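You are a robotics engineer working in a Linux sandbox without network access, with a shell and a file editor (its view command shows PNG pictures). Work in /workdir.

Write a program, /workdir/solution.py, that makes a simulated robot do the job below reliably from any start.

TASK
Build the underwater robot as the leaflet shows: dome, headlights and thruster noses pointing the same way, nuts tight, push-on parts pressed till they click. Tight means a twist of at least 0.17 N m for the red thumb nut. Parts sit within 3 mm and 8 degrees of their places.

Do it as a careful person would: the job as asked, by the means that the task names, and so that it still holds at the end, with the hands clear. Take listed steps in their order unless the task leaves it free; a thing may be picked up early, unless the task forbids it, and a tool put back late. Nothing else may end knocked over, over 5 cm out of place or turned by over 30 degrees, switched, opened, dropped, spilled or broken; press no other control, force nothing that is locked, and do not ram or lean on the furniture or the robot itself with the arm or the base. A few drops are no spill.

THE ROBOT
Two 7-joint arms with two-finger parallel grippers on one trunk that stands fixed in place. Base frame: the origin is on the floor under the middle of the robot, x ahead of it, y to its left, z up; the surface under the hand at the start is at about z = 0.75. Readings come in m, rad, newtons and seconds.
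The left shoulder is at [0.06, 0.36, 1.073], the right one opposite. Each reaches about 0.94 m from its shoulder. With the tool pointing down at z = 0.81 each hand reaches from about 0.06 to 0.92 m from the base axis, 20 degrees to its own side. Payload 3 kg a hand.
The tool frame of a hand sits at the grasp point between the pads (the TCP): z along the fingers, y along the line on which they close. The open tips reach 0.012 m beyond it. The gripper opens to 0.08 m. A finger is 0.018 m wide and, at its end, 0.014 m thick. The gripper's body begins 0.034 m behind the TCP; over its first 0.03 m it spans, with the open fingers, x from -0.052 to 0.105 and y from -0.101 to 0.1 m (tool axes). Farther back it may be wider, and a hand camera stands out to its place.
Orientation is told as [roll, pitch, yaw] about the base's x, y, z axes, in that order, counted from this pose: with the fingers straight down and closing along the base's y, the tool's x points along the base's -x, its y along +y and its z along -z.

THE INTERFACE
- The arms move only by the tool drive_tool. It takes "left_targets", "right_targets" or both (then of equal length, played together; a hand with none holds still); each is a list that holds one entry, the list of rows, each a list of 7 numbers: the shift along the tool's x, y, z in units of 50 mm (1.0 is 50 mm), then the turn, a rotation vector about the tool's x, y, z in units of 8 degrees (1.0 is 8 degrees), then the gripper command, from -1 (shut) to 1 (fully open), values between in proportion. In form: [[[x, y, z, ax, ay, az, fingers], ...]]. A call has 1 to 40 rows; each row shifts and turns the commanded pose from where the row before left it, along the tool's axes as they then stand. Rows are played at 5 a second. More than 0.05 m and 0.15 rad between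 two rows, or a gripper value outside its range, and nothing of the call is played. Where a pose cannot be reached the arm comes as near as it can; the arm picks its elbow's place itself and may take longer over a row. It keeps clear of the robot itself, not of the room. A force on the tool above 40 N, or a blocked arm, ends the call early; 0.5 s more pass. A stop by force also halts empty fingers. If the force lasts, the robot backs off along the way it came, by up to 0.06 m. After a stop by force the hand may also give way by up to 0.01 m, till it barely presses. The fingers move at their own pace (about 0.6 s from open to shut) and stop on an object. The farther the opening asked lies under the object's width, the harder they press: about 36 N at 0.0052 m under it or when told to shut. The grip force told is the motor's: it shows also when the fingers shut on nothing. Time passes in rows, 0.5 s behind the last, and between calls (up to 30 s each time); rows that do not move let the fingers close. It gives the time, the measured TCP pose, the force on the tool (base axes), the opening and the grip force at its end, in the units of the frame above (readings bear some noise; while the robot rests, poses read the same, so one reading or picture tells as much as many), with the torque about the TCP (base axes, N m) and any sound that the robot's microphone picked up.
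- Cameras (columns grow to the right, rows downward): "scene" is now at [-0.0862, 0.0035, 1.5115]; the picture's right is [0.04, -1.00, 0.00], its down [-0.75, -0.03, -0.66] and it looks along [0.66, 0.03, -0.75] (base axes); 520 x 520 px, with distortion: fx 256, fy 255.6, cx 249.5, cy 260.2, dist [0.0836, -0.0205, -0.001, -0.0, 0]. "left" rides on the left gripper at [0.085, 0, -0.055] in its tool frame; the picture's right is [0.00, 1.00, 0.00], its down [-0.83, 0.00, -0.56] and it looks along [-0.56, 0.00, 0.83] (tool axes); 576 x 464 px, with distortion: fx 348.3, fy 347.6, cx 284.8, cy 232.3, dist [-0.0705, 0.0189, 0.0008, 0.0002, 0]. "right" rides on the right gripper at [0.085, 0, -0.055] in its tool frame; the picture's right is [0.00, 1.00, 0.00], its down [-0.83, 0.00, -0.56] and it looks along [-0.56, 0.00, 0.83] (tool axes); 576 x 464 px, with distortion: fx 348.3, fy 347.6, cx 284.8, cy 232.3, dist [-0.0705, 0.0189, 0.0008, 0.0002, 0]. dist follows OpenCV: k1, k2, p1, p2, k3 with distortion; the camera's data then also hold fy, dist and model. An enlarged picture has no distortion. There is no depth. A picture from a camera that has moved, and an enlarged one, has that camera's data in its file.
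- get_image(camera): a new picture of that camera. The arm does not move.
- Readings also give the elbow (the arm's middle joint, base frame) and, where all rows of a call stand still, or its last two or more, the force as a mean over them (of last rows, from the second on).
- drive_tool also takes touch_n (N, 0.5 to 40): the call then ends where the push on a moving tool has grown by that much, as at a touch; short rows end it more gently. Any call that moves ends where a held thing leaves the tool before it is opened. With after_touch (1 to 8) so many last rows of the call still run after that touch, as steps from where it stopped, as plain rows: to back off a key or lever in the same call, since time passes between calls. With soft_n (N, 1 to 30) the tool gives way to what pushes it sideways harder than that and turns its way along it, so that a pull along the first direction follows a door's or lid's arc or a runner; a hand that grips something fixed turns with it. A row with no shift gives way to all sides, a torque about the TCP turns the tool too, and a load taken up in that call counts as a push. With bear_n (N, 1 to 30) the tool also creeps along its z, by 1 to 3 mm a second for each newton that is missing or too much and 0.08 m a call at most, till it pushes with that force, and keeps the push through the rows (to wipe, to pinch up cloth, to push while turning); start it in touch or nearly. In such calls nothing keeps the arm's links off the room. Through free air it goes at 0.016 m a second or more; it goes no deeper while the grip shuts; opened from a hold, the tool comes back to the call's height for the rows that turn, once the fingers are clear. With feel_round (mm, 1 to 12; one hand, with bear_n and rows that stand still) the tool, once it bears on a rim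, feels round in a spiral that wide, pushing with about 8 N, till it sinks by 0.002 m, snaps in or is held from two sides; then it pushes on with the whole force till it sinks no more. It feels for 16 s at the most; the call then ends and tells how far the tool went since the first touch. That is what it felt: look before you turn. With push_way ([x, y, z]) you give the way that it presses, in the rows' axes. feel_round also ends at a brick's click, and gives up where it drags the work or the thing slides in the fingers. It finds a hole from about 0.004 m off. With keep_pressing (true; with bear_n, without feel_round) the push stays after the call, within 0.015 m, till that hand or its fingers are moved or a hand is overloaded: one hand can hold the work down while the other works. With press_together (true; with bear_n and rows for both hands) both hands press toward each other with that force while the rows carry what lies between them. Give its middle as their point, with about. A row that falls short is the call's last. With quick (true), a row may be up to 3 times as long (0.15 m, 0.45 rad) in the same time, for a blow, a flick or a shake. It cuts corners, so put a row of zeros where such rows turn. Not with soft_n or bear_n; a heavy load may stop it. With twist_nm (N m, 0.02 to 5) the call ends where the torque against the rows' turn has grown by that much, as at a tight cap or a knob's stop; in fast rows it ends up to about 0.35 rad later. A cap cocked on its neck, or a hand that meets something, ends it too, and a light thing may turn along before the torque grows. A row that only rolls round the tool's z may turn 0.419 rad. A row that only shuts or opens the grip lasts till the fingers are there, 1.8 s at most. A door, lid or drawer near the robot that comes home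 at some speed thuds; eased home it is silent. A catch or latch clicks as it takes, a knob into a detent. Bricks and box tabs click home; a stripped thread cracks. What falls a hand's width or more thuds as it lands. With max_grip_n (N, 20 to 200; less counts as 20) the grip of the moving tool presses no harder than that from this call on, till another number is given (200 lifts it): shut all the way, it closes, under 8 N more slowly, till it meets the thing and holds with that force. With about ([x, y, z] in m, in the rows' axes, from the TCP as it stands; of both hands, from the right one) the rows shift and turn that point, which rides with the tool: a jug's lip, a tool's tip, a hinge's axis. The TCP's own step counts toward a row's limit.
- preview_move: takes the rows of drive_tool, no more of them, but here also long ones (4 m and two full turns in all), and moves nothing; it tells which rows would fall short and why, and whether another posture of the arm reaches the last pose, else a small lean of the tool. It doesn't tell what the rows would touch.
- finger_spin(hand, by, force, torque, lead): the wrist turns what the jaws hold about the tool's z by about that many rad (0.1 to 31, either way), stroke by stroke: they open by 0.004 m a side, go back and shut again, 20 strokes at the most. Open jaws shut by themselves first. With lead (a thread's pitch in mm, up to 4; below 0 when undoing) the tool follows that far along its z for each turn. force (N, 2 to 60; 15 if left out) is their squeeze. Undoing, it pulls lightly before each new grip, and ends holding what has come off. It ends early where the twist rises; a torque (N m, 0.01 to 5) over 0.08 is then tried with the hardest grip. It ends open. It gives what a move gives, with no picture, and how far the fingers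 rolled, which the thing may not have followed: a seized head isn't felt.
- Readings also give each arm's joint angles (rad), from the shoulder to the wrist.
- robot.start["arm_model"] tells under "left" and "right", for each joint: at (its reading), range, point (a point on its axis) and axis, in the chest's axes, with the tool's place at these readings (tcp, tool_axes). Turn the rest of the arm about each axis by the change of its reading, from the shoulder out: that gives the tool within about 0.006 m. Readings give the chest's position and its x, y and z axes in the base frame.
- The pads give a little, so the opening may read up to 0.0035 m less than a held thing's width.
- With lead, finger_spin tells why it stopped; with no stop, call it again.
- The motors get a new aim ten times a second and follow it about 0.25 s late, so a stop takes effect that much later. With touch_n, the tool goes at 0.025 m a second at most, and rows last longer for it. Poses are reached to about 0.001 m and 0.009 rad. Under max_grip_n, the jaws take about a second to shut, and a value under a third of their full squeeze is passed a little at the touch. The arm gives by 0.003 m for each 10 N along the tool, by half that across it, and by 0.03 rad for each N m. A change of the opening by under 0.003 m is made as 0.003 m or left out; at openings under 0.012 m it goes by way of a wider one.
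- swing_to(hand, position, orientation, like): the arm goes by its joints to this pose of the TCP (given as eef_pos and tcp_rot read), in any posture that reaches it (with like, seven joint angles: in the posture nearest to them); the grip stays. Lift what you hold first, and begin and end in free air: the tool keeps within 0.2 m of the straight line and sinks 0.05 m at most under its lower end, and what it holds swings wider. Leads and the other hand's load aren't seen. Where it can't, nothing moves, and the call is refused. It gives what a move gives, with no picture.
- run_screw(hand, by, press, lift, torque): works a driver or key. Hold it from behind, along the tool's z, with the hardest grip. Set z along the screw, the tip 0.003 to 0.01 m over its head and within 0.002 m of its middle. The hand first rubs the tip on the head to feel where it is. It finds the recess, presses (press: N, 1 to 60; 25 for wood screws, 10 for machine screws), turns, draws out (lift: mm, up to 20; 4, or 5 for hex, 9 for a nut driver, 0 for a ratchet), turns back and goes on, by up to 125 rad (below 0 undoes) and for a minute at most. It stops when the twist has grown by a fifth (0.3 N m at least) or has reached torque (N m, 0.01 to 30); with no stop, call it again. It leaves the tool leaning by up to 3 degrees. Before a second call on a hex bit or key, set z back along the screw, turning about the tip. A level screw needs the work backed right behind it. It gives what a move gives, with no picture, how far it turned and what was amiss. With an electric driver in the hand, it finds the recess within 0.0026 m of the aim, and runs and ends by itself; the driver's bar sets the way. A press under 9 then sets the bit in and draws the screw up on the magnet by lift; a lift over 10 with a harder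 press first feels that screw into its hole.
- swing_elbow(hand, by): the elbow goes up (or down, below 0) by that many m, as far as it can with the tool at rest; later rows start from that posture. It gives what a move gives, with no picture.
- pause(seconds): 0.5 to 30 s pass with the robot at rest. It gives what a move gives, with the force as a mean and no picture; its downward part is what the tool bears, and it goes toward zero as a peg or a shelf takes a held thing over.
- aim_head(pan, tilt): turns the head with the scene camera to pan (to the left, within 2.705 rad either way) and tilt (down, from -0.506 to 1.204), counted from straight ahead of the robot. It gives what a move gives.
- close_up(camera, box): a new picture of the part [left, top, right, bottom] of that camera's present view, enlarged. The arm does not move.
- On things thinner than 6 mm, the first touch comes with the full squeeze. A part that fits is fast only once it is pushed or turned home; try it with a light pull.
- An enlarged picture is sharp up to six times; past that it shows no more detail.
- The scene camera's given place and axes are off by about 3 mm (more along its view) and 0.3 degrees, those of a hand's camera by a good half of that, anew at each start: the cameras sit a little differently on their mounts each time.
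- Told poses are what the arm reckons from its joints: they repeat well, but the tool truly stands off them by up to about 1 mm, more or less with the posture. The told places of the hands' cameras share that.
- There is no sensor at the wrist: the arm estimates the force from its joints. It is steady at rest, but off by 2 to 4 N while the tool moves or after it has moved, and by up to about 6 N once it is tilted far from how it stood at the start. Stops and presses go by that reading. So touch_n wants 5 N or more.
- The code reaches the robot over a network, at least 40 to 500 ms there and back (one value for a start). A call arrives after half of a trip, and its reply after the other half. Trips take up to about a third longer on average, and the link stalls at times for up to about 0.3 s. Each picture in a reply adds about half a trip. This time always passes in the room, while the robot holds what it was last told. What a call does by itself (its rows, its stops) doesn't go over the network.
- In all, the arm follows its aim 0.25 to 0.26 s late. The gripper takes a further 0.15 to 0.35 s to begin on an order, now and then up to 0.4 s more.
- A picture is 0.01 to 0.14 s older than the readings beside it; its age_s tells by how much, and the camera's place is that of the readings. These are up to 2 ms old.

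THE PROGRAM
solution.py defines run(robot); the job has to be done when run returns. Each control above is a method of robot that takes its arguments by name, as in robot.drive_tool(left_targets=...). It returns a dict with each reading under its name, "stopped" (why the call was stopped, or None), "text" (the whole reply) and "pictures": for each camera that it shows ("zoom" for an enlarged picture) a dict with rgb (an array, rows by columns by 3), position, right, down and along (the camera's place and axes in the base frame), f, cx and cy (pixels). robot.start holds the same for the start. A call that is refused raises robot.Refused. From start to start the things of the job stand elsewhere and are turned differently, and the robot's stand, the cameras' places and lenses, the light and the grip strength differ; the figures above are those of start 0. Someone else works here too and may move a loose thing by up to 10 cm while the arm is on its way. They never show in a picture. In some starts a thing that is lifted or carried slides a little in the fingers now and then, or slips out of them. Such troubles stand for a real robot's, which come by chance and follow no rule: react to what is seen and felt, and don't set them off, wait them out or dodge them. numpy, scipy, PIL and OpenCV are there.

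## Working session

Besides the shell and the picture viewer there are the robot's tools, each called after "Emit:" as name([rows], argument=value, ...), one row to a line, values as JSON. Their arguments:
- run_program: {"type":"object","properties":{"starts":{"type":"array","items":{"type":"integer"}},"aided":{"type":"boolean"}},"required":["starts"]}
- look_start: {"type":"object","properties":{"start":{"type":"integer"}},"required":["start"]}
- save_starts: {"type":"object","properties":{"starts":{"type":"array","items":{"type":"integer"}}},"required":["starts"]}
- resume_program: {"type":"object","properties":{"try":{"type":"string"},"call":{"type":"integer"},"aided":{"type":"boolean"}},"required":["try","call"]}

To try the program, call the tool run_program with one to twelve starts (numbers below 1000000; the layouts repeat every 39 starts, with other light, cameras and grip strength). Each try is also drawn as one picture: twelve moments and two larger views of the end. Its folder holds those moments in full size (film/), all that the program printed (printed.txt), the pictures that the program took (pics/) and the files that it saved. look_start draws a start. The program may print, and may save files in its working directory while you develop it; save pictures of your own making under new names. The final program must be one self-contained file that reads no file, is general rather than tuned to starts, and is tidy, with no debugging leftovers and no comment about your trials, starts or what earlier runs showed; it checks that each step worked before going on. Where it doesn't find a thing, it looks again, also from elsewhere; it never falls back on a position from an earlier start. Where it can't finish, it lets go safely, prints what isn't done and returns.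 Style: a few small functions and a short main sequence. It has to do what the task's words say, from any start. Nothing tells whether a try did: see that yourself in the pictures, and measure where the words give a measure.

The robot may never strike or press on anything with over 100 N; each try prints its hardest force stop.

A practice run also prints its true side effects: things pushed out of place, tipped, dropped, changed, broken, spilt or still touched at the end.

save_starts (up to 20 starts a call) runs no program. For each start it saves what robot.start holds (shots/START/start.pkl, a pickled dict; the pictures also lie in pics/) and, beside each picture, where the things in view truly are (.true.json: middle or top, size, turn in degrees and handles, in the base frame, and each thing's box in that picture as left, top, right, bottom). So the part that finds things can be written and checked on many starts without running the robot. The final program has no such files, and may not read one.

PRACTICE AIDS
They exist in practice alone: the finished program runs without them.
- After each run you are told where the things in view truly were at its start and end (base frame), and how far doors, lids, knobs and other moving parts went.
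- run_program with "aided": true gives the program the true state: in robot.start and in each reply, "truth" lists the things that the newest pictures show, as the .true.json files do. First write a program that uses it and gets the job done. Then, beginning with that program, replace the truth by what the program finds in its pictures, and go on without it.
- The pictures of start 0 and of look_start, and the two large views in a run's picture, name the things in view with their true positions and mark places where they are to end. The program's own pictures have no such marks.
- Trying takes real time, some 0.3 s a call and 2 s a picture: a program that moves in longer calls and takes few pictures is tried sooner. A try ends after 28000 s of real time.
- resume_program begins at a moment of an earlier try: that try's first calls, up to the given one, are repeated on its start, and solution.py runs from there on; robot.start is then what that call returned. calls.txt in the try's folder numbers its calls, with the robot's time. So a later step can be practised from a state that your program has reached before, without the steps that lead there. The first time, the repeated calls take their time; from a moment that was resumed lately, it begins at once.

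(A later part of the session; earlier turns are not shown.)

View /workdir/pics/a.png

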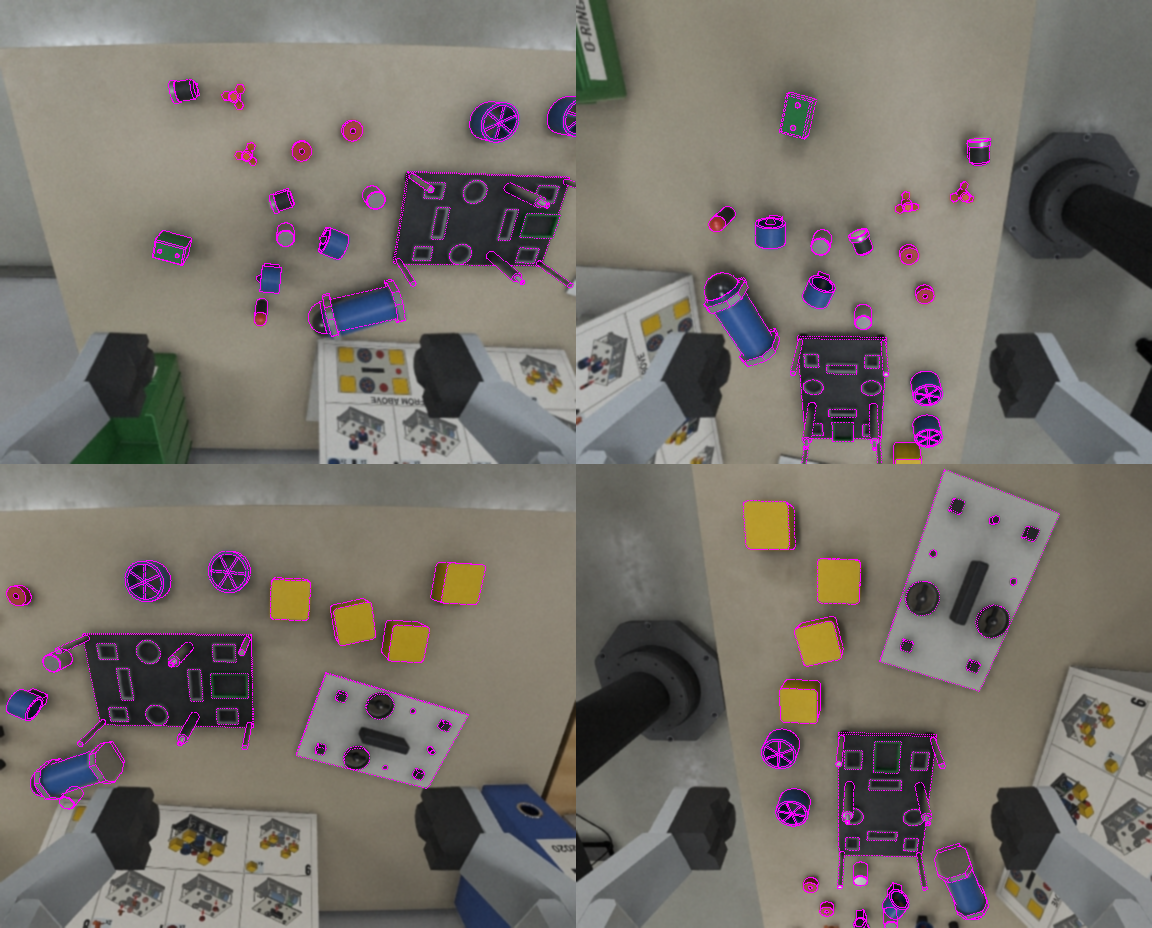

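```bash
cd /workdir; ls; ls src dev runs shots | head -120; cat src/1_shapes.py
```

```text
dev
pics
runs
shots
solution.py
src
start0
dev:
camL0.npy
camR0.npy
col.py
df2.py
df3.py
dimfit.py
geo.py
lib0.py
models.py
mont.py
ortho.py
tdet.py
util.py

runs:
002_start1
003_start0
004_start0
005_start0
006_start0
007_start0
008_start1
008_start10
008_start12
008_start14
008_start15
008_start17
008_start19
008_start2
008_start3
008_start5
008_start7
008_start9

shots:
0
1
10
11
12
13
14
15
16
17
18
19
2
3
4
5
6
7
8
9

src:
1_shapes.py
2_vision.py
"""Builds the underwater robot kit in the order of its leaflet.

Every part has a small solid model.  Parts are found by their colours, measured by fitting the
model's edges to the hand cameras' pictures, and moved with grasps that are checked for reach and
clearance.  The frame is first carried to where both arms can work on it with the fingers down.
"""
from functools import cached_property, lru_cache
from itertools import product

import cv2
import numpy as np
from numpy.linalg import inv, norm
from scipy.spatial.transform import Rotation

MM = 0.001
TABLE = 0.75
DOWN = np.diag([-1.0, 1.0, -1.0, 1.0])
UNKNOWN, BARE, GREY, DARK, BLUE, GREEN, YELLOW, ORANGE, RED, SHINY = range(10)


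class Trouble(Exception):
    """A step did not go as planned; it may be tried again."""


# ---------------------------------------------------------------- poses

def unit(v):
    return v / np.maximum(norm(v, axis=-1, keepdims=True), 1e-12)


def wrap(angle, period=2 * np.pi):
    return (angle + period / 2) % period - period / 2


def pose(place=(0, 0, 0), turn=(0, 0, 0)):
    T = np.eye(4)
    T[:3, :3] = cv2.Rodrigues(np.array(turn, float))[0]
    T[:3, 3] = place
    return T


def flat(x=0, y=0, z=0, yaw=0):
    return pose((x, y, z), (0, 0, yaw))


def apply(T, points):
    return points @ T[:3, :3].T + T[:3, 3]


def turn_of(T):
    return Rotation.from_matrix(T[:3, :3]).as_rotvec()


def yaw_of(T):
    return np.arctan2(T[1, 0] - T[0, 1], T[0, 0] + T[1, 1])


def lean_of(T):
    return np.arccos(np.clip(T[2, 2], -1, 1))


def apart(A, B):
    return norm(A[:3, 3] - B[:3, 3])


# ---------------------------------------------------------------- solid models (drawn in mm)

def circle(r, n=24, phase=0.5):
    a = (np.arange(n) + phase) * 2 * np.pi / n
    return r * np.c_[np.cos(a), np.sin(a)]


def rect(a, b, rounding=0):
    corners = np.array([[1, 1], [-1, 1], [-1, -1], [1, -1]]) * [a / 2 - rounding, b / 2 - rounding]
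    return np.repeat(corners, 4, 0) + circle(rounding, 16) if rounding else corners


def loft(colour, sections, at=(0, 0), axis="z", edges="all", placed=np.eye(4)):
    """A convex solid through outlines at heights along z or x; edges tells which of them show."""
    rings = np.array([np.c_[outline + at, np.full(len(outline), h)] for outline, h in sections]) * MM
    return colour, apply(placed, rings if axis == "z" else rings[..., [2, 0, 1]]), edges


def prism(colour, outline, low, high, *where, **how):
    return loft(colour, [(outline, low), (outline, high)], *where, **how)


def lathe(colour, profile, *where, **how):
    return loft(colour, [(circle(r), h) for r, h in profile], *where, **how)


def dome(r, base, height):
    return [(r * np.cos(a), base + height * np.sin(a)) for a in np.linspace(0, 1.4, 5)]


class Model:
    """Convex solids, kept as their bounding planes and as sample points along their edges."""

    def __init__(self, solids):
        self.colours = np.array([colour for colour, _, _ in solids] + [UNKNOWN])
        self.rings = [rings for _, rings, _ in solids]
        self.planes, edges, shown = [], [], []
        for _, rings, which in solids:
            ahead = np.roll(rings, -1, 1)
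            side = unit(np.cross(ahead[1:] - rings[:-1], rings[1:] - ahead[:-1]))
            cap = np.tile(unit(np.cross(rings[0, 1] - rings[0, 0], rings[0, 2] - rings[0, 1])), (1, rings.shape[1], 1))
            bands = np.vstack([-cap, side, cap])
            normals = bands.reshape(-1, 3)[rings.shape[1] - 1:1 - rings.shape[1]]
            self.planes.append((normals, (rings.reshape(-1, 3) @ normals.T).max(0) - 0.1 * MM))
            around = np.concatenate([rings, ahead, bands[:-1], bands[1:]], -1).reshape(-1, 12)
            along = np.concatenate([rings[:-1], rings[1:], side, np.roll(side, 1, 1)], -1).reshape(-1, 12)
            edges += [along, around[:-rings.shape[1]], around[-rings.shape[1]:]]
            shown += [which == "all"] * (len(along) + len(around) - rings.shape[1]) + [which != "none"] * rings.shape[1]
        edges = np.vstack(edges)
        corners = np.vstack([edges[:, :3], edges[:, 3:6]])
        self.centre = (corners.min(0) + corners.max(0)) / 2
        self.radius = norm(corners - self.centre, axis=1).max()
        run = edges[:, 3:6] - edges[:, :3]
        counts = np.ceil(norm(run, axis=1) / (1.0 * MM + self.radius / 80)).astype(int)
        edge = np.repeat(np.arange(len(edges)), counts)
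        share = np.concatenate([(np.arange(n) + 0.5) / n for n in counts])
        points = edges[edge, :3] + run[edge] * share[:, None]
        self.cloud = points[np.unique(np.round(points / (2.5 * MM)), axis=0, return_index=True)[1]]
        keep = np.array(shown)[edge]
        self.points, edge = points[keep], edge[keep]
        self.tangents, self.faces = unit(run)[edge], edges[edge, 6:].reshape(-1, 2, 3)
        self.sharp = (self.faces[:, 0] * self.faces[:, 1]).sum(1) < 0.8

    def cast(self, eye, rays):
        """For each ray, the multiple of it at which it first meets a solid, and that solid's colour."""
        first, solid = np.full(len(rays), np.inf), np.full(len(rays), -1)
        near = np.flatnonzero(norm(np.cross(unit(rays), self.centre - eye), axis=1) < self.radius)
        for k, (normals, offsets) in enumerate(self.planes if len(near) else ()):
            slope = rays[near] @ normals.T + 1e-12
            t = (offsets - normals @ eye) / slope
            enter, leave = np.where(slope < 0, t, 0).max(1), np.where(slope > 0, t, np.inf).min(1)
            hit = (enter < leave) & (enter < first[near])
            first[near[hit]], solid[near[hit]] = enter[hit], k
        return first, self.colours[solid]

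    def hides(self, eye, points):
        rays = points - eye
        return self.cast(eye, rays)[0] < 1 - 0.5 * MM / norm(rays, axis=1)

    def outline(self, eye):
        """Indices of the edge points that show from eye."""
        front = (self.faces * (eye - self.points)[:, None]).sum(-1) > 0
        i = np.flatnonzero((front[:, 0] != front[:, 1]) | (front[:, 0] & self.sharp))
        return i[~self.hides(eye, self.points[i])]


def frame_solids():
    solids = [prism(DARK, rect(220, 132), 7.2, 13), prism(DARK, rect(216, 128), 0, 7.2, edges="none")]
    sockets = [(GREEN, rect(49.5, 35.5), (-81, 0))] + [(GREY, rect(17.5, 45.3), (x, 0)) for x in (-35.4, 59.5)]
    for s in (1, -1):
        sockets += [(GREY, rect(29.5, 23.5), (-76, s * 45)), (GREY, rect(25.5, 21.5), (76, s * 45)),
                    (GREY, circle(15.85), (22, s * 45))]
        solids += [prism(SHINY, circle(6.5), 13, 76, (-28, s * 50)),
                   lathe(SHINY, [(3, 76), (3, 88), (2, 89)], (-28, s * 50))]
        solids += [prism(SHINY, circle(3.5), 13, 76, (x, s * 61)) for x in (-105, 105)]
    for colour, outline, at in sockets:
        hollow = outline * (1 - 3.5 / abs(outline).max(0))
        solids += [prism(colour, outline, 13, 22, at, edges="top"), prism(DARK, hollow, 21, 22.1, at, edges="none")]
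    return solids


def deck_solids():
    solids = [prism(GREY, rect(220, 136), 0, 4), prism(DARK, circle(3.9), 4, 15, (-80, 0)),
              loft(DARK, [(rect(70, 14, 2), 4), (rect(70, 14, 2), 32), (rect(67, 11, 2), 34)], edges="none")]
    for s in (1, -1):
        solids += [prism(DARK, circle(19.45), 4, 9.5, (22, s * 45)),
                   prism(SHINY, circle(3.9), 3, 4.1, (-28, s * 50), edges="top")]
        solids += [prism(DARK, rect(11.8, 11.8), 4, 14.8, (x, s * 44)) for x in (-80, 80)]
    return solids


def hull_solids():
    half = np.array([[19.1, 6.2], [26.1, 15.4], [26.1, 43.7], [14, 56.7]])
    flange = np.vstack([half, half[::-1] * [-1, 1]])
    solids = [prism(BLUE, circle(23.6), -45, 58.1, (0, 30.3), "x"), lathe(DARK, dome(22.6, 58.1, 22.3), (0, 30.3), "x")]
    for x in (-47.6, 47.6):
        solids += [prism(SHINY, flange, x - 5.05, x + 5.05, (0, 0), "x"), prism(SHINY, rect(10.1, 38), 0, 6.2, (x, 0))]
    return solids


def propeller_solids():
    blades = [prism(ORANGE, circle(5.8, 6, 0), -0.5, 0.5, placed=flat(yaw=a) @ pose((0.0106, 0, 0.0047), (0.32, 0, 0)))
              for a in np.radians([0, 120, 240])]
    return [lathe(ORANGE, [(6.15, 0), (6.15, 17.5), (4.65, 19)])] + blades


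def guard_solids():
    spokes = [prism(BLUE, rect(40, 2.3), 27, 28.2, edges="top", placed=flat(yaw=a)) for a in np.radians([0, 60, 120])]
    return [prism(BLUE, circle(23.15), 0, 28), prism(SHINY, circle(20), 27, 28.1, edges="top")] + spokes


@lru_cache
def fingers(gap_mm):
    """Both fingers, a little oversize, in the tool's frame."""
    pieces = [[(-1, 16, -8), (-1, 16, 13)], [(11, 28, -36), (11, 28, -22), (6, 17, -7)]]
    return Model([loft(DARK, [(rect(22, b - a) + [0, s * (gap_mm + a + b) / 2], z) for a, b, z in piece])
                  for s in (1, -1) for piece in pieces])


class Kind:
    """A kind of part.  It looks the same from `sides` directions about its upright axis (0: round).

    grips lists the ways to hold it as (x, z, width, heading): the grasp point, the width between
    the pads (mm) and the heading of the hand (degrees).  The first `fitting` serve to fit it.
    """

    def __init__(self, name, count, colour, sides, solids, grips, fitting=1):
        self.name, self.count, self.colour, self.sides = name, count, colour, sides
        self.model, self.grips, self.fitting = Model(solids), grips, fitting


FRAME = Kind("frame", 1, DARK, 1, frame_solids(), [])
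DECK = Kind("deck", 1, GREY, 1, deck_solids(), [(0, 25, 14, 0), (0, 26, 70, 90)])
HULL = Kind("pressure hull", 1, BLUE, 1, hull_solids(), [(-12, 38, 47, 0)])
GUARD = Kind("propeller guard", 2, BLUE, 6, guard_solids(), [(0, 29, 46, None)])
FLOAT = Kind("float", 4, YELLOW, 4, [prism(YELLOW, rect(46, 46, 5), 0, 32)], [(0, 30, 46, 0), (0, 30, 46, 90)], 2)
THRUSTER = Kind("thruster", 2, BLUE, 1,
                [prism(BLUE, circle(18), -13, 13, (0, 31), "x"), prism(DARK, rect(22, 16), 0, 14),
                 prism(SHINY, circle(14.5), -13.1, 13.1, (0, 31), "x"),
                 lathe(DARK, [(5.9, 13), (4.7, 16), (1.5, 20)], (0, 31), "x")],
                [(0, 51, 26, 90), (0, 34, 36, 0)])
BATTERY = Kind("battery pack", 1, GREEN, 2,
               [loft(GREEN, [(rect(42, 28), 0), (rect(42, 28), 31.8), (rect(38, 24), 33.8)])]
               + [prism(SHINY, circle(2.6), 33.8, 35.2, (x, 0)) for x in (-12, 12)],
               [(0, 33, 28, 0), (0, 33, 42, 90)], 2)
BEACON = Kind("beacon", 1, RED, 0, [prism(DARK, circle(9), 0, 35), lathe(RED, [(8.75, 35)] + dome(8.75, 39.6, 10.9))],
              [(0, 30, 18, None)])
NUT = Kind("thumb nut", 2, RED, 0,
           [prism(RED, circle(12.1), 4.6, 14.9), prism(RED, circle(7), 0, 4.6, edges="none"),
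            prism(SHINY, circle(3.3), 14, 15, edges="top")], [(0, 18.5, 24, None)])
PROPELLER = Kind("propeller", 2, ORANGE, 3, propeller_solids(), [(0, 21, 12, None)])
HEADLIGHT = Kind("headlight", 2, DARK, 1,
                 [lathe(DARK, [(8, -12), (11, -9), (11, 9)], (0, 25), "x"), prism(DARK, rect(18, 14), 0, 15.5),
                  prism(GREY, circle(12.55), 9, 14.8, (0, 25), "x"), prism(SHINY, circle(10.5), 14.8, 15.1, (0, 25), "x")],
                 [(-1.5, 31, 22, 0)])
WEIGHT = Kind("ballast weight", 2, GREY, 0,
              [lathe(SHINY, [(12, 0), (12, 27), (11, 28)]), prism(GREY, circle(11), 27, 28.1, edges="none")],
              [(0, 24, 24, None)])
KINDS = [FRAME, DECK, HULL, GUARD, FLOAT, THRUSTER, BATTERY, BEACON, NUT, PROPELLER, HEADLIGHT, WEIGHT]


class Thing:
    """One part.  It stands at T, or, once fitted, sits at `seat` on its `base`."""

    def __init__(self, kind, T):
        self.kind, self.model, self.seat, self.base = kind, kind.model, T, None

    @property
    def T(self):
        return self.seat if self.base is None else self.base.T @ self.seat

    @T.setter
    def T(self, T):
        self.seat = T if self.base is None else inv(self.base.T) @ T

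    @property
    def middle(self):
        return apply(self.T, self.model.centre)

    @property
    def cloud(self):
        return apply(self.T, self.model.cloud)
```

```bash
cd /workdir; cat src/2_vision.py; cat dev/tdet.py; cat dev/lib0.py; cat dev/util.py; cat dev/mont.py
```

```text
# ---------------------------------------------------------------- seeing

class View:
    """A picture with its camera's pose T; blinds are the (model, pose) pairs of the fingers in it."""

    def __init__(self, picture, mount=np.eye(4), blinds=()):
        axes = np.c_[picture["right"], picture["down"], picture["along"]]
        self.told = pose(picture["position"], turn_of(axes))
        self.T, self.blinds = self.told @ mount, list(blinds)
        self.focal = np.array([picture["f"], picture.get("fy", picture["f"])])
        self.centre = np.array([picture["cx"], picture["cy"]])
        self.lens = np.array(picture.get("dist", np.zeros(5)), float)
        self.image = cv2.GaussianBlur(picture["rgb"].astype(np.float32), (0, 0), 0.8)
        self.size = np.array(self.image.shape[1::-1])

    @property
    def eye(self):
        return self.T[:3, 3]

    def pixels(self, points):
        P = apply(inv(self.T), points)
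        u = np.clip(P[..., :2] / np.maximum(P[..., 2:], MM), -1.3, 1.3)
        r2, p = (u * u).sum(-1, keepdims=True), self.lens[[3, 2]]
        u = u * (1 + self.lens[0] * r2 + self.lens[1] * r2 ** 2 + 2 * (u @ p)[..., None]) + p * r2
        return self.centre + self.focal * u

    def ground(self, pixels, z=TABLE):
        """Where the rays through these pixels come down to the height z."""
        u = cv2.undistortPoints(((pixels - self.centre) / self.focal).reshape(-1, 1, 2), np.eye(3), self.lens)[:, 0]
        rays = np.c_[u, np.ones(len(u))] @ self.T[:3, :3].T
        return self.eye + rays * (z - self.eye[2]) / np.minimum(rays[:, 2:], -0.01)

    def sample(self, image, pixels, mode=cv2.INTER_LINEAR):
        return cv2.remap(image, pixels.astype(np.float32), None, mode)

    def shows(self, points, others=()):
        """Which points are in the picture and hidden neither by the fingers nor by other things."""
        q = self.pixels(points)
        seen = (q > 3).all(1) & (q < self.size - 4).all(1)
        for model, T in self.blinds + [(thing.model, thing.T) for thing in others]:
            seen[seen] = ~model.hides(apply(inv(T), self.eye), apply(inv(T), points[seen]))
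        return seen

    def blank(self, image, model, T, border=1):
        """Marks the pixels of a model as UNKNOWN."""
        for rings in model.rings:
            hull = cv2.convexHull(self.pixels(apply(T, rings.reshape(-1, 3))).round().astype(np.int32))
            cv2.fillConvexPoly(image, hull, UNKNOWN)
            cv2.polylines(image, [hull], True, UNKNOWN, border)

    @cached_property
    def tints(self):
        """Per pixel the logarithms of red/green, blue/green and brightness, counted from the table's."""
        log = np.log(self.image + 6)
        tints = np.dstack([log[..., 0] - log[..., 1], log[..., 2] - log[..., 1], log.max(-1)])
        grid = np.array(list(product(np.arange(0.56, 0.9, 0.01), np.arange(-0.45, 0.55, 0.01), [TABLE])))
        table = self.sample(tints, self.pixels(grid[self.shows(grid)])[None])[0]
        for _ in range(2):
            table = table[norm((table - np.median(table, 0)) * [1, 1, 0.2], axis=1).argsort()[:len(table) * 3 // 4]]
        return tints - np.median(table, 0)

    @cached_property
    def colours(self):
        red, blue, light = self.tints.transpose(2, 0, 1)
        tests = [(BLUE, (blue > 0.33) & (red < -0.2)), (GREEN, (red < -0.33) & (blue < 0.05)),
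                 (RED, (red > 0.33) & (blue > -0.1)), (ORANGE, red > 0.27), (YELLOW, blue < -0.45),
                 (DARK, light < -0.62), (GREY, blue - red > 0.095)]
        colours = np.select([test for _, test in tests], [colour for colour, _ in tests], BARE).astype(np.uint8)
        for model, T in self.blinds:
            self.blank(colours, model, T, 5)
        return colours


def edge_offsets(view, points, tangents, reach):
    """Looks across each model edge, up to `reach` to both sides, for the edge in the picture.

    Returns how far off each point is (m), in which direction, and how clear the edge is (0 to 1).
    """
    q = view.pixels(points)
    along = unit(view.pixels(points + 0.1 * MM * tangents) - q)
    across = along[:, ::-1] * [1, -1]
    P = apply(inv(view.T), points)
    scale = P[:, 2] / view.focal[0]
    width = max(2.0, reach / np.median(scale))
    steps = np.arange(-2 * np.ceil(width) - 2, 2 * np.ceil(width) + 3) / 2
    lines = q[:, None] + across[:, None] * steps[:, None]
    profile = np.sqrt(sum(view.sample(view.image, lines + k * along[:, None]) for k in (-1.5, 0, 1.5)) / 3 + 10)
    slope = norm(profile[:, 2:] - profile[:, :-2], axis=-1)
    before, here, after, steps = slope[:, :-2], slope[:, 1:-1], slope[:, 2:], steps[2:-2]
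    peaks = np.where((here >= before) & (here > after), here, 0)
    best = np.arange(len(q)), (np.sqrt(peaks) * np.exp(-0.8 * (steps / width) ** 2)).argmax(1)
    shift = (before - after)[best] / np.minimum((before - 2 * here + after)[best], -1e-6)
    normals = np.c_[across, -(across * P[:, :2]).sum(1) / P[:, 2]] @ view.T[:3, :3].T
    return -(steps[best[1]] + np.clip(shift, -1, 1) / 4) * scale, normals, np.clip(peaks[best] / 0.25, 0, 1) ** 2


def solve(jacobian, misses, weights, softness, now, doubt):
    """One robust least-squares step for parameters that are `now` off their prior, known to `doubt`."""
    step = np.zeros(len(now))
    for _ in range(5):
        w = weights / (1 + ((misses + jacobian @ step) / softness) ** 2) ** 2 / (0.8 * MM) ** 2
        step = -np.linalg.solve(jacobian.T * w @ jacobian + np.diag(doubt ** -2.0),
                                jacobian.T @ (w * misses) + now / doubt ** 2)
    return step


def motion_rows(frame, points, normals):
    """How the points move along their normals with a small shift and turn of this frame."""
    normals = normals @ frame[:3, :3]
    return np.c_[normals, np.cross(apply(inv(frame), points), normals)]


STANDING = np.array([20 * MM, 20 * MM, 0.5 * MM, 0.001, 0.001, 0.3])
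REACHES = np.array([4, 3, 2, 1.5, 1, 0.7, 0.5]) * MM


def fit_edges(view, model, T, others=(), doubt=STANDING, axes=None, reaches=REACHES, start=None):
    """Moves a model from T, as far as `doubt` allows in `axes`, till its edges lie on the picture's.

    Returns the pose and the share of the edges that the picture confirms.
    """
    axes = pose(apply(T, model.centre)) if axes is None else axes
    local, x = inv(axes) @ T, np.zeros(6) if start is None else np.array(start, float)
    for k, reach in enumerate(reaches):
        moved = axes @ pose(x[:3], x[3:])
        T = moved @ local
        if k % 3 == 0:
            i = model.outline(apply(inv(T), view.eye))
            i = i[view.shows(apply(T, model.points[i]), others)]
            if len(i) < 20:
                return T, 0.0
        points = apply(T, model.points[i])
        misses, normals, clear = edge_offsets(view, points, model.tangents[i] @ T[:3, :3].T, reach)
        pixel = norm(points.mean(0) - view.eye) / view.focal[0]
        rows = motion_rows(pose(moved[:3, 3], turn_of(axes)), points, normals)
        x += solve(rows, misses, clear, max(0.5 * reach, 0.7 * pixel), x, doubt)
    return axes @ pose(x[:3], x[3:]) @ local, np.mean(clear * (abs(misses) < 0.2 * MM + pixel))


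def fit_mount(views, thing, others):
    """The error of a hand camera's told pose, from pictures of one thing with the wrist turned."""
    x, T0, model = np.zeros(12), thing.T, thing.model
    doubt = np.r_[[1.5 * MM] * 3, [0.003] * 3, STANDING]
    for reach in REACHES:
        T, found = T0 @ pose(x[6:9], x[9:]), []
        for view in views:
            view.T = view.told @ pose(x[:3], x[3:6])
            i = model.outline(apply(inv(T), view.eye))
            i = i[view.shows(apply(T, model.points[i]), others)]
            points = apply(T, model.points[i])
            misses, normals, clear = edge_offsets(view, points, model.tangents[i] @ T[:3, :3].T, reach)
            found.append(np.c_[-motion_rows(view.T, points, normals), motion_rows(T, points, normals), misses, clear])
        found = np.vstack(found)
        x += solve(found[:, :12], found[:, 12], found[:, 13], max(0.5 * reach, 0.4 * MM), x, doubt)
    return pose(x[:3], x[3:6]), T0 @ pose(x[6:9], x[9:])


def agreement():
    """Reward for seeing a colour (column) where a model has a colour (row)."""
    table = 2 * np.eye(10) - 1
    for a, b in [(DARK, GREY), (BLUE, DARK), (GREEN, DARK), (RED, ORANGE), (RED, DARK)]:
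        table[a, b] = table[b, a] = -0.2
    table[SHINY] = table[:, UNKNOWN] = 0
    return table


AGREEMENT = agreement()


def match_colours(view, colours, kind, T, anchors=None):
    """Scores (up to 1) a part at T against the colours, or shifted so that it covers each anchor.

    Returns the best score and the pose that goes with it.
    """
    model, n = kind.model, 40 if kind.model.radius > 0.1 else 22
    eye, middle = apply(inv(T), view.eye), apply(T, model.centre)
    u = unit(np.cross(model.centre - eye, [0.6, 0.8, 0]))
    grid = np.linspace(-1.2, 1.2, n) * model.radius
    spots = (model.centre + grid[:, None, None] * u + grid[:, None] * unit(np.cross(model.centre - eye, u))).reshape(-1, 3)
    labels = model.cast(eye, spots - eye)[1]
    inside = labels != UNKNOWN
    used = cv2.dilate(inside.reshape(n, n).astype(np.uint8), np.ones((5, 5))).ravel() > 0
    labels, q, inside = labels[used], view.pixels(apply(T, spots[used])), inside[used]
    rewards = AGREEMENT[labels]
    rewards[~inside] = 0.3 * (np.arange(10) == BARE) - 1.0 * (np.arange(10) == kind.colour)
    rewards /= np.sqrt(np.bincount(labels)[labels])[:, None]
    main = q[labels == kind.colour] if (labels == kind.colour).any() else q
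    shifts = np.zeros((1, 2)) if anchors is None else anchors - main.mean(0)
    seen = view.sample(colours, q + shifts[:, None], cv2.INTER_NEAREST)
    full = rewards.max(1)
    scores = rewards[np.arange(len(q)), seen].sum(1) / np.maximum((seen != UNKNOWN) @ full, 0.7 * full.sum())
    best = scores.argmax()
    return scores[best], pose(view.ground(view.pixels(middle) + shifts[best], middle[2])[0] - middle) @ T


def search(view, colours, kind, rest=np.eye(4)):
    """Likely poses of this kind of part in the picture, best first; rest is how it lies."""
    size = kind.model.radius
    mask = cv2.morphologyEx((colours == kind.colour).astype(np.uint8), cv2.MORPH_OPEN, np.ones((3, 3)))
    count, blobs, stats, middles = cv2.connectedComponentsWithStats(cv2.dilate(mask, np.ones((5, 5))))
    period = 2 * np.pi / (max(kind.sides, 1) if rest[2, 2] > 0.9 else 1)
    yaws = -np.pi / 2 + np.arange(-period / 2, period / 2, 0.13 if size > 0.1 else 0.26)
    centre, found = apply(rest, kind.model.centre), []
    for blob in range(1, count):
        at = view.ground(middles[blob], TABLE + centre[2])[0]
        span = size * view.focal[0] / norm(at - view.eye)
        if not (0.5 < at[0] < 1.02 and abs(at[1]) < 0.7 and stats[blob, cv2.CC_STAT_AREA] > 0.3 * span ** 2):
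            continue
        step = int(np.clip(span / 7, 1, 6))
        x, y, w, h = stats[blob, :4]
        filled = cv2.dilate((blobs[y:y + h, x:x + w] == blob).astype(np.uint8), np.ones((int(span) // 2 + 1,) * 2))
        anchors = np.argwhere(filled[::step, ::step])[:, ::-1] * step + [x, y]
        anchors = anchors[norm(anchors - middles[blob], axis=1).argsort()[:900 if max(w, h) > 2 * span else 150]]
        tries = [match_colours(view, colours, kind, flat(*at, yaw) @ pose(-centre) @ rest, anchors)
                 for yaw in (yaws if kind.sides or rest[2, 2] < 0.9 else [0])]
        found += sorted(tries, key=lambda t: -t[0])[:4]
    return sorted(found, key=lambda t: -t[0])


def detect(view, kind, others):
    """The best-fitting part of this kind that is none of the others, with its score."""
    colours = view.colours.copy()
    for thing in others:
        view.blank(colours, thing.model, thing.T, 3)
    best = 0, None
    for score, T in search(view, colours, kind)[:6]:
        if score > 0.25:
            T, edges = fit_edges(view, kind.model, T, others, reaches=np.r_[kind.model.radius / 12, REACHES])
            score = match_colours(view, colours, kind, T)[0]
            if 0.7 * score + 0.3 * edges > best[0]:
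                best = 0.7 * score + 0.3 * edges, Thing(kind, T), score, edges
    return best


import sys,time; sys.path.insert(0,'/workdir/dev')
from util import load,glob,json
exec(open('src/1_shapes.py').read()+open('src/2_vision.py').read())
NM={'vehicle frame':'frame','vehicle deck':'deck','red thumb nut':'thumb nut'}
def mkview(f):
    v=View(load(f)); cam=np.eye(4); cam[:3,:3]=np.c_[[0,1,0],[-.828,0,-.5605],[-.5605,0,.828]]; cam[:3,3]=[.085,0,-.055]
    v.blinds=[(fingers(80),v.T@inv(cam))]; return v
import collections; acc=collections.defaultdict(list); rej=collections.defaultdict(list); out=[]
for s in map(int,sys.argv[1:]):
    tr=json.load(open(f'shots/{s}/pics/000_scene.true.json'))['things']
    for f in [f for f in sorted(glob.glob(f'runs/008_start{s}/pics/0*.png')) if '/000_' not in f]:
        v=mkview(f); things=[]; t0=time.time(); im=v.image[...,::-1].astype(np.uint8).copy()
        for k in KINDS:
            for j in range(k.count+1):
                b=detect(v,k,things)
                if b[0]<0.55 or j==k.count:
                    if b[1]: rej[k.name].append((round(b[0],2),s,f[-13:-4],b[1].middle[:2].round(2).tolist()))
                    break
                th=b[1]; things.append(th); c=[t for t in tr if NM.get(t['name'],t['name'])==k.name]
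                e=min([(round(1000*norm(th.middle[:2]-t['centre'][:2]),1),round(np.degrees(wrap(yaw_of(th.T)-np.radians(t['yaw']),2*np.pi/k.sides))) if k.sides else 0) for t in c] or [(99,0)])
                acc[k.name].append((b[0],b[2],b[3],*e))
                if (e[0]>5 and len(c)==k.count) or (e[0]<10 and abs(e[1])>10): print('bad',s,f[-13:],k.name,np.round(acc[k.name][-1],2))
                for q in v.pixels(apply(th.T,k.model.points[k.model.outline(apply(inv(th.T),v.eye))])): cv2.circle(im,tuple(q.round().astype(int).tolist()),0,(255,0,255))
        out.append(im)
print('last time',time.time()-t0)
for k,a in acc.items():
    a=np.array(a); g=a[a[:,3]<10]; print(f'{k:16s}',len(a),'score',np.percentile(a[:,0],[0,10,50]).round(2),'col',np.median(a[:,1]).round(2),'edge',np.median(a[:,2]).round(2),'err',np.median(g[:,3]) if len(g) else '', 'rej',sorted(rej[k])[::-1][:2])
cv2.imwrite('pics/a.png',np.vstack([np.hstack(out[i:i+2]) for i in (0,2)]))
import numpy as np, cv2, pickle
from scipy.spatial.transform import Rotation as Rot
R0=np.diag([-1.,1.,-1.])
def rpy2R(r): return Rot.from_euler('xyz',r).as_matrix()@R0
def R2rpy(R): return Rot.from_matrix(R@R0).as_euler('xyz')
class Arm:
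    def __init__(s,robot,side):
        s.robot,s.side=robot,side; s.g=1.0; s.upd(robot.start)
    def upd(s,r):
        s.r=r; s.p=np.array(r[s.side+'_eef_pos']); s.R=rpy2R(r[s.side+'_tcp_rot'])
    def rows(s,p,R,g=None,step=0.045,ang=0.13):
        g=s.g if g is None else g
        rv=Rot.from_matrix(s.R.T@R).as_rotvec()
        n=int(max(1,np.ceil(np.linalg.norm(p-s.p)/step),np.ceil(np.linalg.norm(rv)/ang)))
        out=[];Rc=s.R
        for i in range(n):
            d=Rc.T@(p-s.p)/n
            out.append([*(d/0.05),*(rv/n/np.radians(8)),g]); Rc=Rc@Rot.from_rotvec(rv/n).as_matrix()
        return [[float(v) for v in r] for r in out]
    def go(s,p,rpy=None,g=None,step=0.045,**kw):
        R=s.R if rpy is None else rpy2R(rpy)
        if g is not None: s.g=g
        rows=s.rows(np.array(p,float),R,step=step)
        for i in range(0,len(rows),40):
            r=s.robot.drive_tool(**{s.side+'_targets':[rows[i:i+40]]},**kw); s.upd(r)
        print(s.side,'->',np.round(p,4),'at',s.p,r[s.side+'_tcp_rot'],r['stopped'],list(r['pictures']))
        return r
def save(name,r):
    for c,p in r['pictures'].items():
        cv2.imwrite(f'{name}_{c}.png',p['rgb'][...,::-1])
CAMP=np.array([0.085,0,-0.055]); 
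def view_pose(target,dist,lean,yaw):
    """TCP pose whose camera looks at target, lean rad from the vertical, heading yaw."""
    R=Rot.from_euler('z',yaw).as_matrix()@Rot.from_euler('y',0.595-lean).as_matrix()@R0
    al=R@np.array([-0.5605,0,0.8281]); c=np.array(target)-dist*al
    return c-R@CAMP,R2rpy(R)
def proj(p,P):
    d=np.array(P)-p['position']; x=d@p['right']/(d@p['along']); y=d@p['down']/(d@p['along'])
    k=p.get('dist',np.zeros(5)); r2=x*x+y*y; s=1+k[0]*r2+k[1]*r2*r2
    return p['cx']+p['f']*x*s,p['cy']+p.get('fy',p['f'])*y*s
def shot(A,target,dist,lean,yaw,size,g=None):
    p,r=view_pose(target,dist,lean,yaw)
    A.go(p,r,g=g); A.upd(A.robot.pause(seconds=0.7))
    w=min(574,max(96,348*size/dist)); h=w*464/576
    r=A.robot.close_up(camera=A.side,box=[int(285-w/2),int(232-h/2),int(285+w/2),int(232+h/2)])
    return r
import json,cv2,numpy as np,glob
from scipy.spatial.transform import Rotation as Rot
def load(f):
    p=json.load(open(f[:-4]+'.json'))
    p={k:(np.array(v,float) if isinstance(v,list) else v) for k,v in p.items()}
    p['rgb']=cv2.imread(f)[...,::-1].copy(); return p
def proj(p,P):
    d=np.array(P)-p['position']; z=d@p['along']; x=d@p['right']/z; y=d@p['down']/z
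    k=p.get('dist',np.zeros(5)); r2=x*x+y*y; s=1+k[0]*r2+k[1]*r2*r2
    return np.stack([p['cx']+p['f']*x*s,p['cy']+p.get('fy',p['f'])*y*s],-1)
def rect(p,c,yaw,z,hx,hy,ppm,plane='xy',tick=10):
    """plane xy: at height z(mm); xz: at y=z, v is height"""
    u,v=np.meshgrid(np.arange(-hx*ppm,hx*ppm)/ppm,np.arange(hy*ppm,-hy*ppm,-1)/ppm)
    L={'xy':[u,v,0*u+z],'xz':[u,0*u+z,v+hy-5],'yz':[0*u+z,u,v+hy-5]}[plane]
    P=np.stack(L,-1)/1000@Rot.from_euler('z',yaw,degrees=True).as_matrix().T+[c[0],c[1],0.75]
    q=proj(p,P).astype(np.float32); im=cv2.remap(p['rgb'][...,::-1],q[...,0],q[...,1],cv2.INTER_CUBIC)
    off=0 if plane=='xy' else hy-5
    o=im.copy()
    for a in range(-hx//tick*tick,hx+1,tick):
        x=int((a+hx)*ppm); cv2.line(o,(x,0),(x,o.shape[0]),(0,255,255),1); cv2.putText(im,str(a),(x+1,10),0,.33,(0,255,255))
    for a in range(-200,200,tick):
        y=int((hy-a+off)*ppm); cv2.line(o,(0,y),(o.shape[1],y),(0,255,255),1); cv2.putText(im,str(a),(0,y-1),0,.33,(0,255,255))
    return cv2.addWeighted(im,.8,o,.2,0)
def tri(obs,c,yaw):
    A=np.zeros((3,3));b=np.zeros(3)
    for p,u,v in obs:
        d=p['along']+p['right']*(u-p['cx'])/p['f']+p['down']*(v-p['cy'])/p['f'];d/=np.linalg.norm(d)
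        M=np.eye(3)-np.outer(d,d);A+=M;b+=M@p['position']
    X=np.linalg.solve(A,b)
    return np.round((X-[c[0],c[1],0.75])@Rot.from_euler('z',yaw,degrees=True).as_matrix()*1000,1)
import sys,cv2,numpy as np
# mont.py out cols [rot] files...
out,cols=sys.argv[1],int(sys.argv[2]); fs=sys.argv[3:]; rot=False; sc=1.0
while fs[0]=='rot' or fs[0].startswith('s='):
    if fs[0]=='rot': rot=True
    else: sc=float(fs[0][2:])
    fs=fs[1:]
ims=[]
for f in fs:
    im=cv2.imread(f)
    if rot: im=im[::-1,::-1].copy()
    if sc!=1: im=cv2.resize(im,None,fx=sc,fy=sc,interpolation=cv2.INTER_AREA if sc<1 else cv2.INTER_CUBIC)
    cv2.putText(im,f.split('/')[-1][:-4],(3,12),0,0.42,(0,255,255),1)
    ims.append(im)
h=max(i.shape[0] for i in ims);w=max(i.shape[1] for i in ims)
rows=(len(ims)+cols-1)//cols
M=np.zeros((rows*h,cols*w,3),np.uint8)
for k,i in enumerate(ims): M[k//cols*h:k//cols*h+i.shape[0],k%cols*w:k%cols*w+i.shape[1]]=i
cv2.imwrite(out,M)
```

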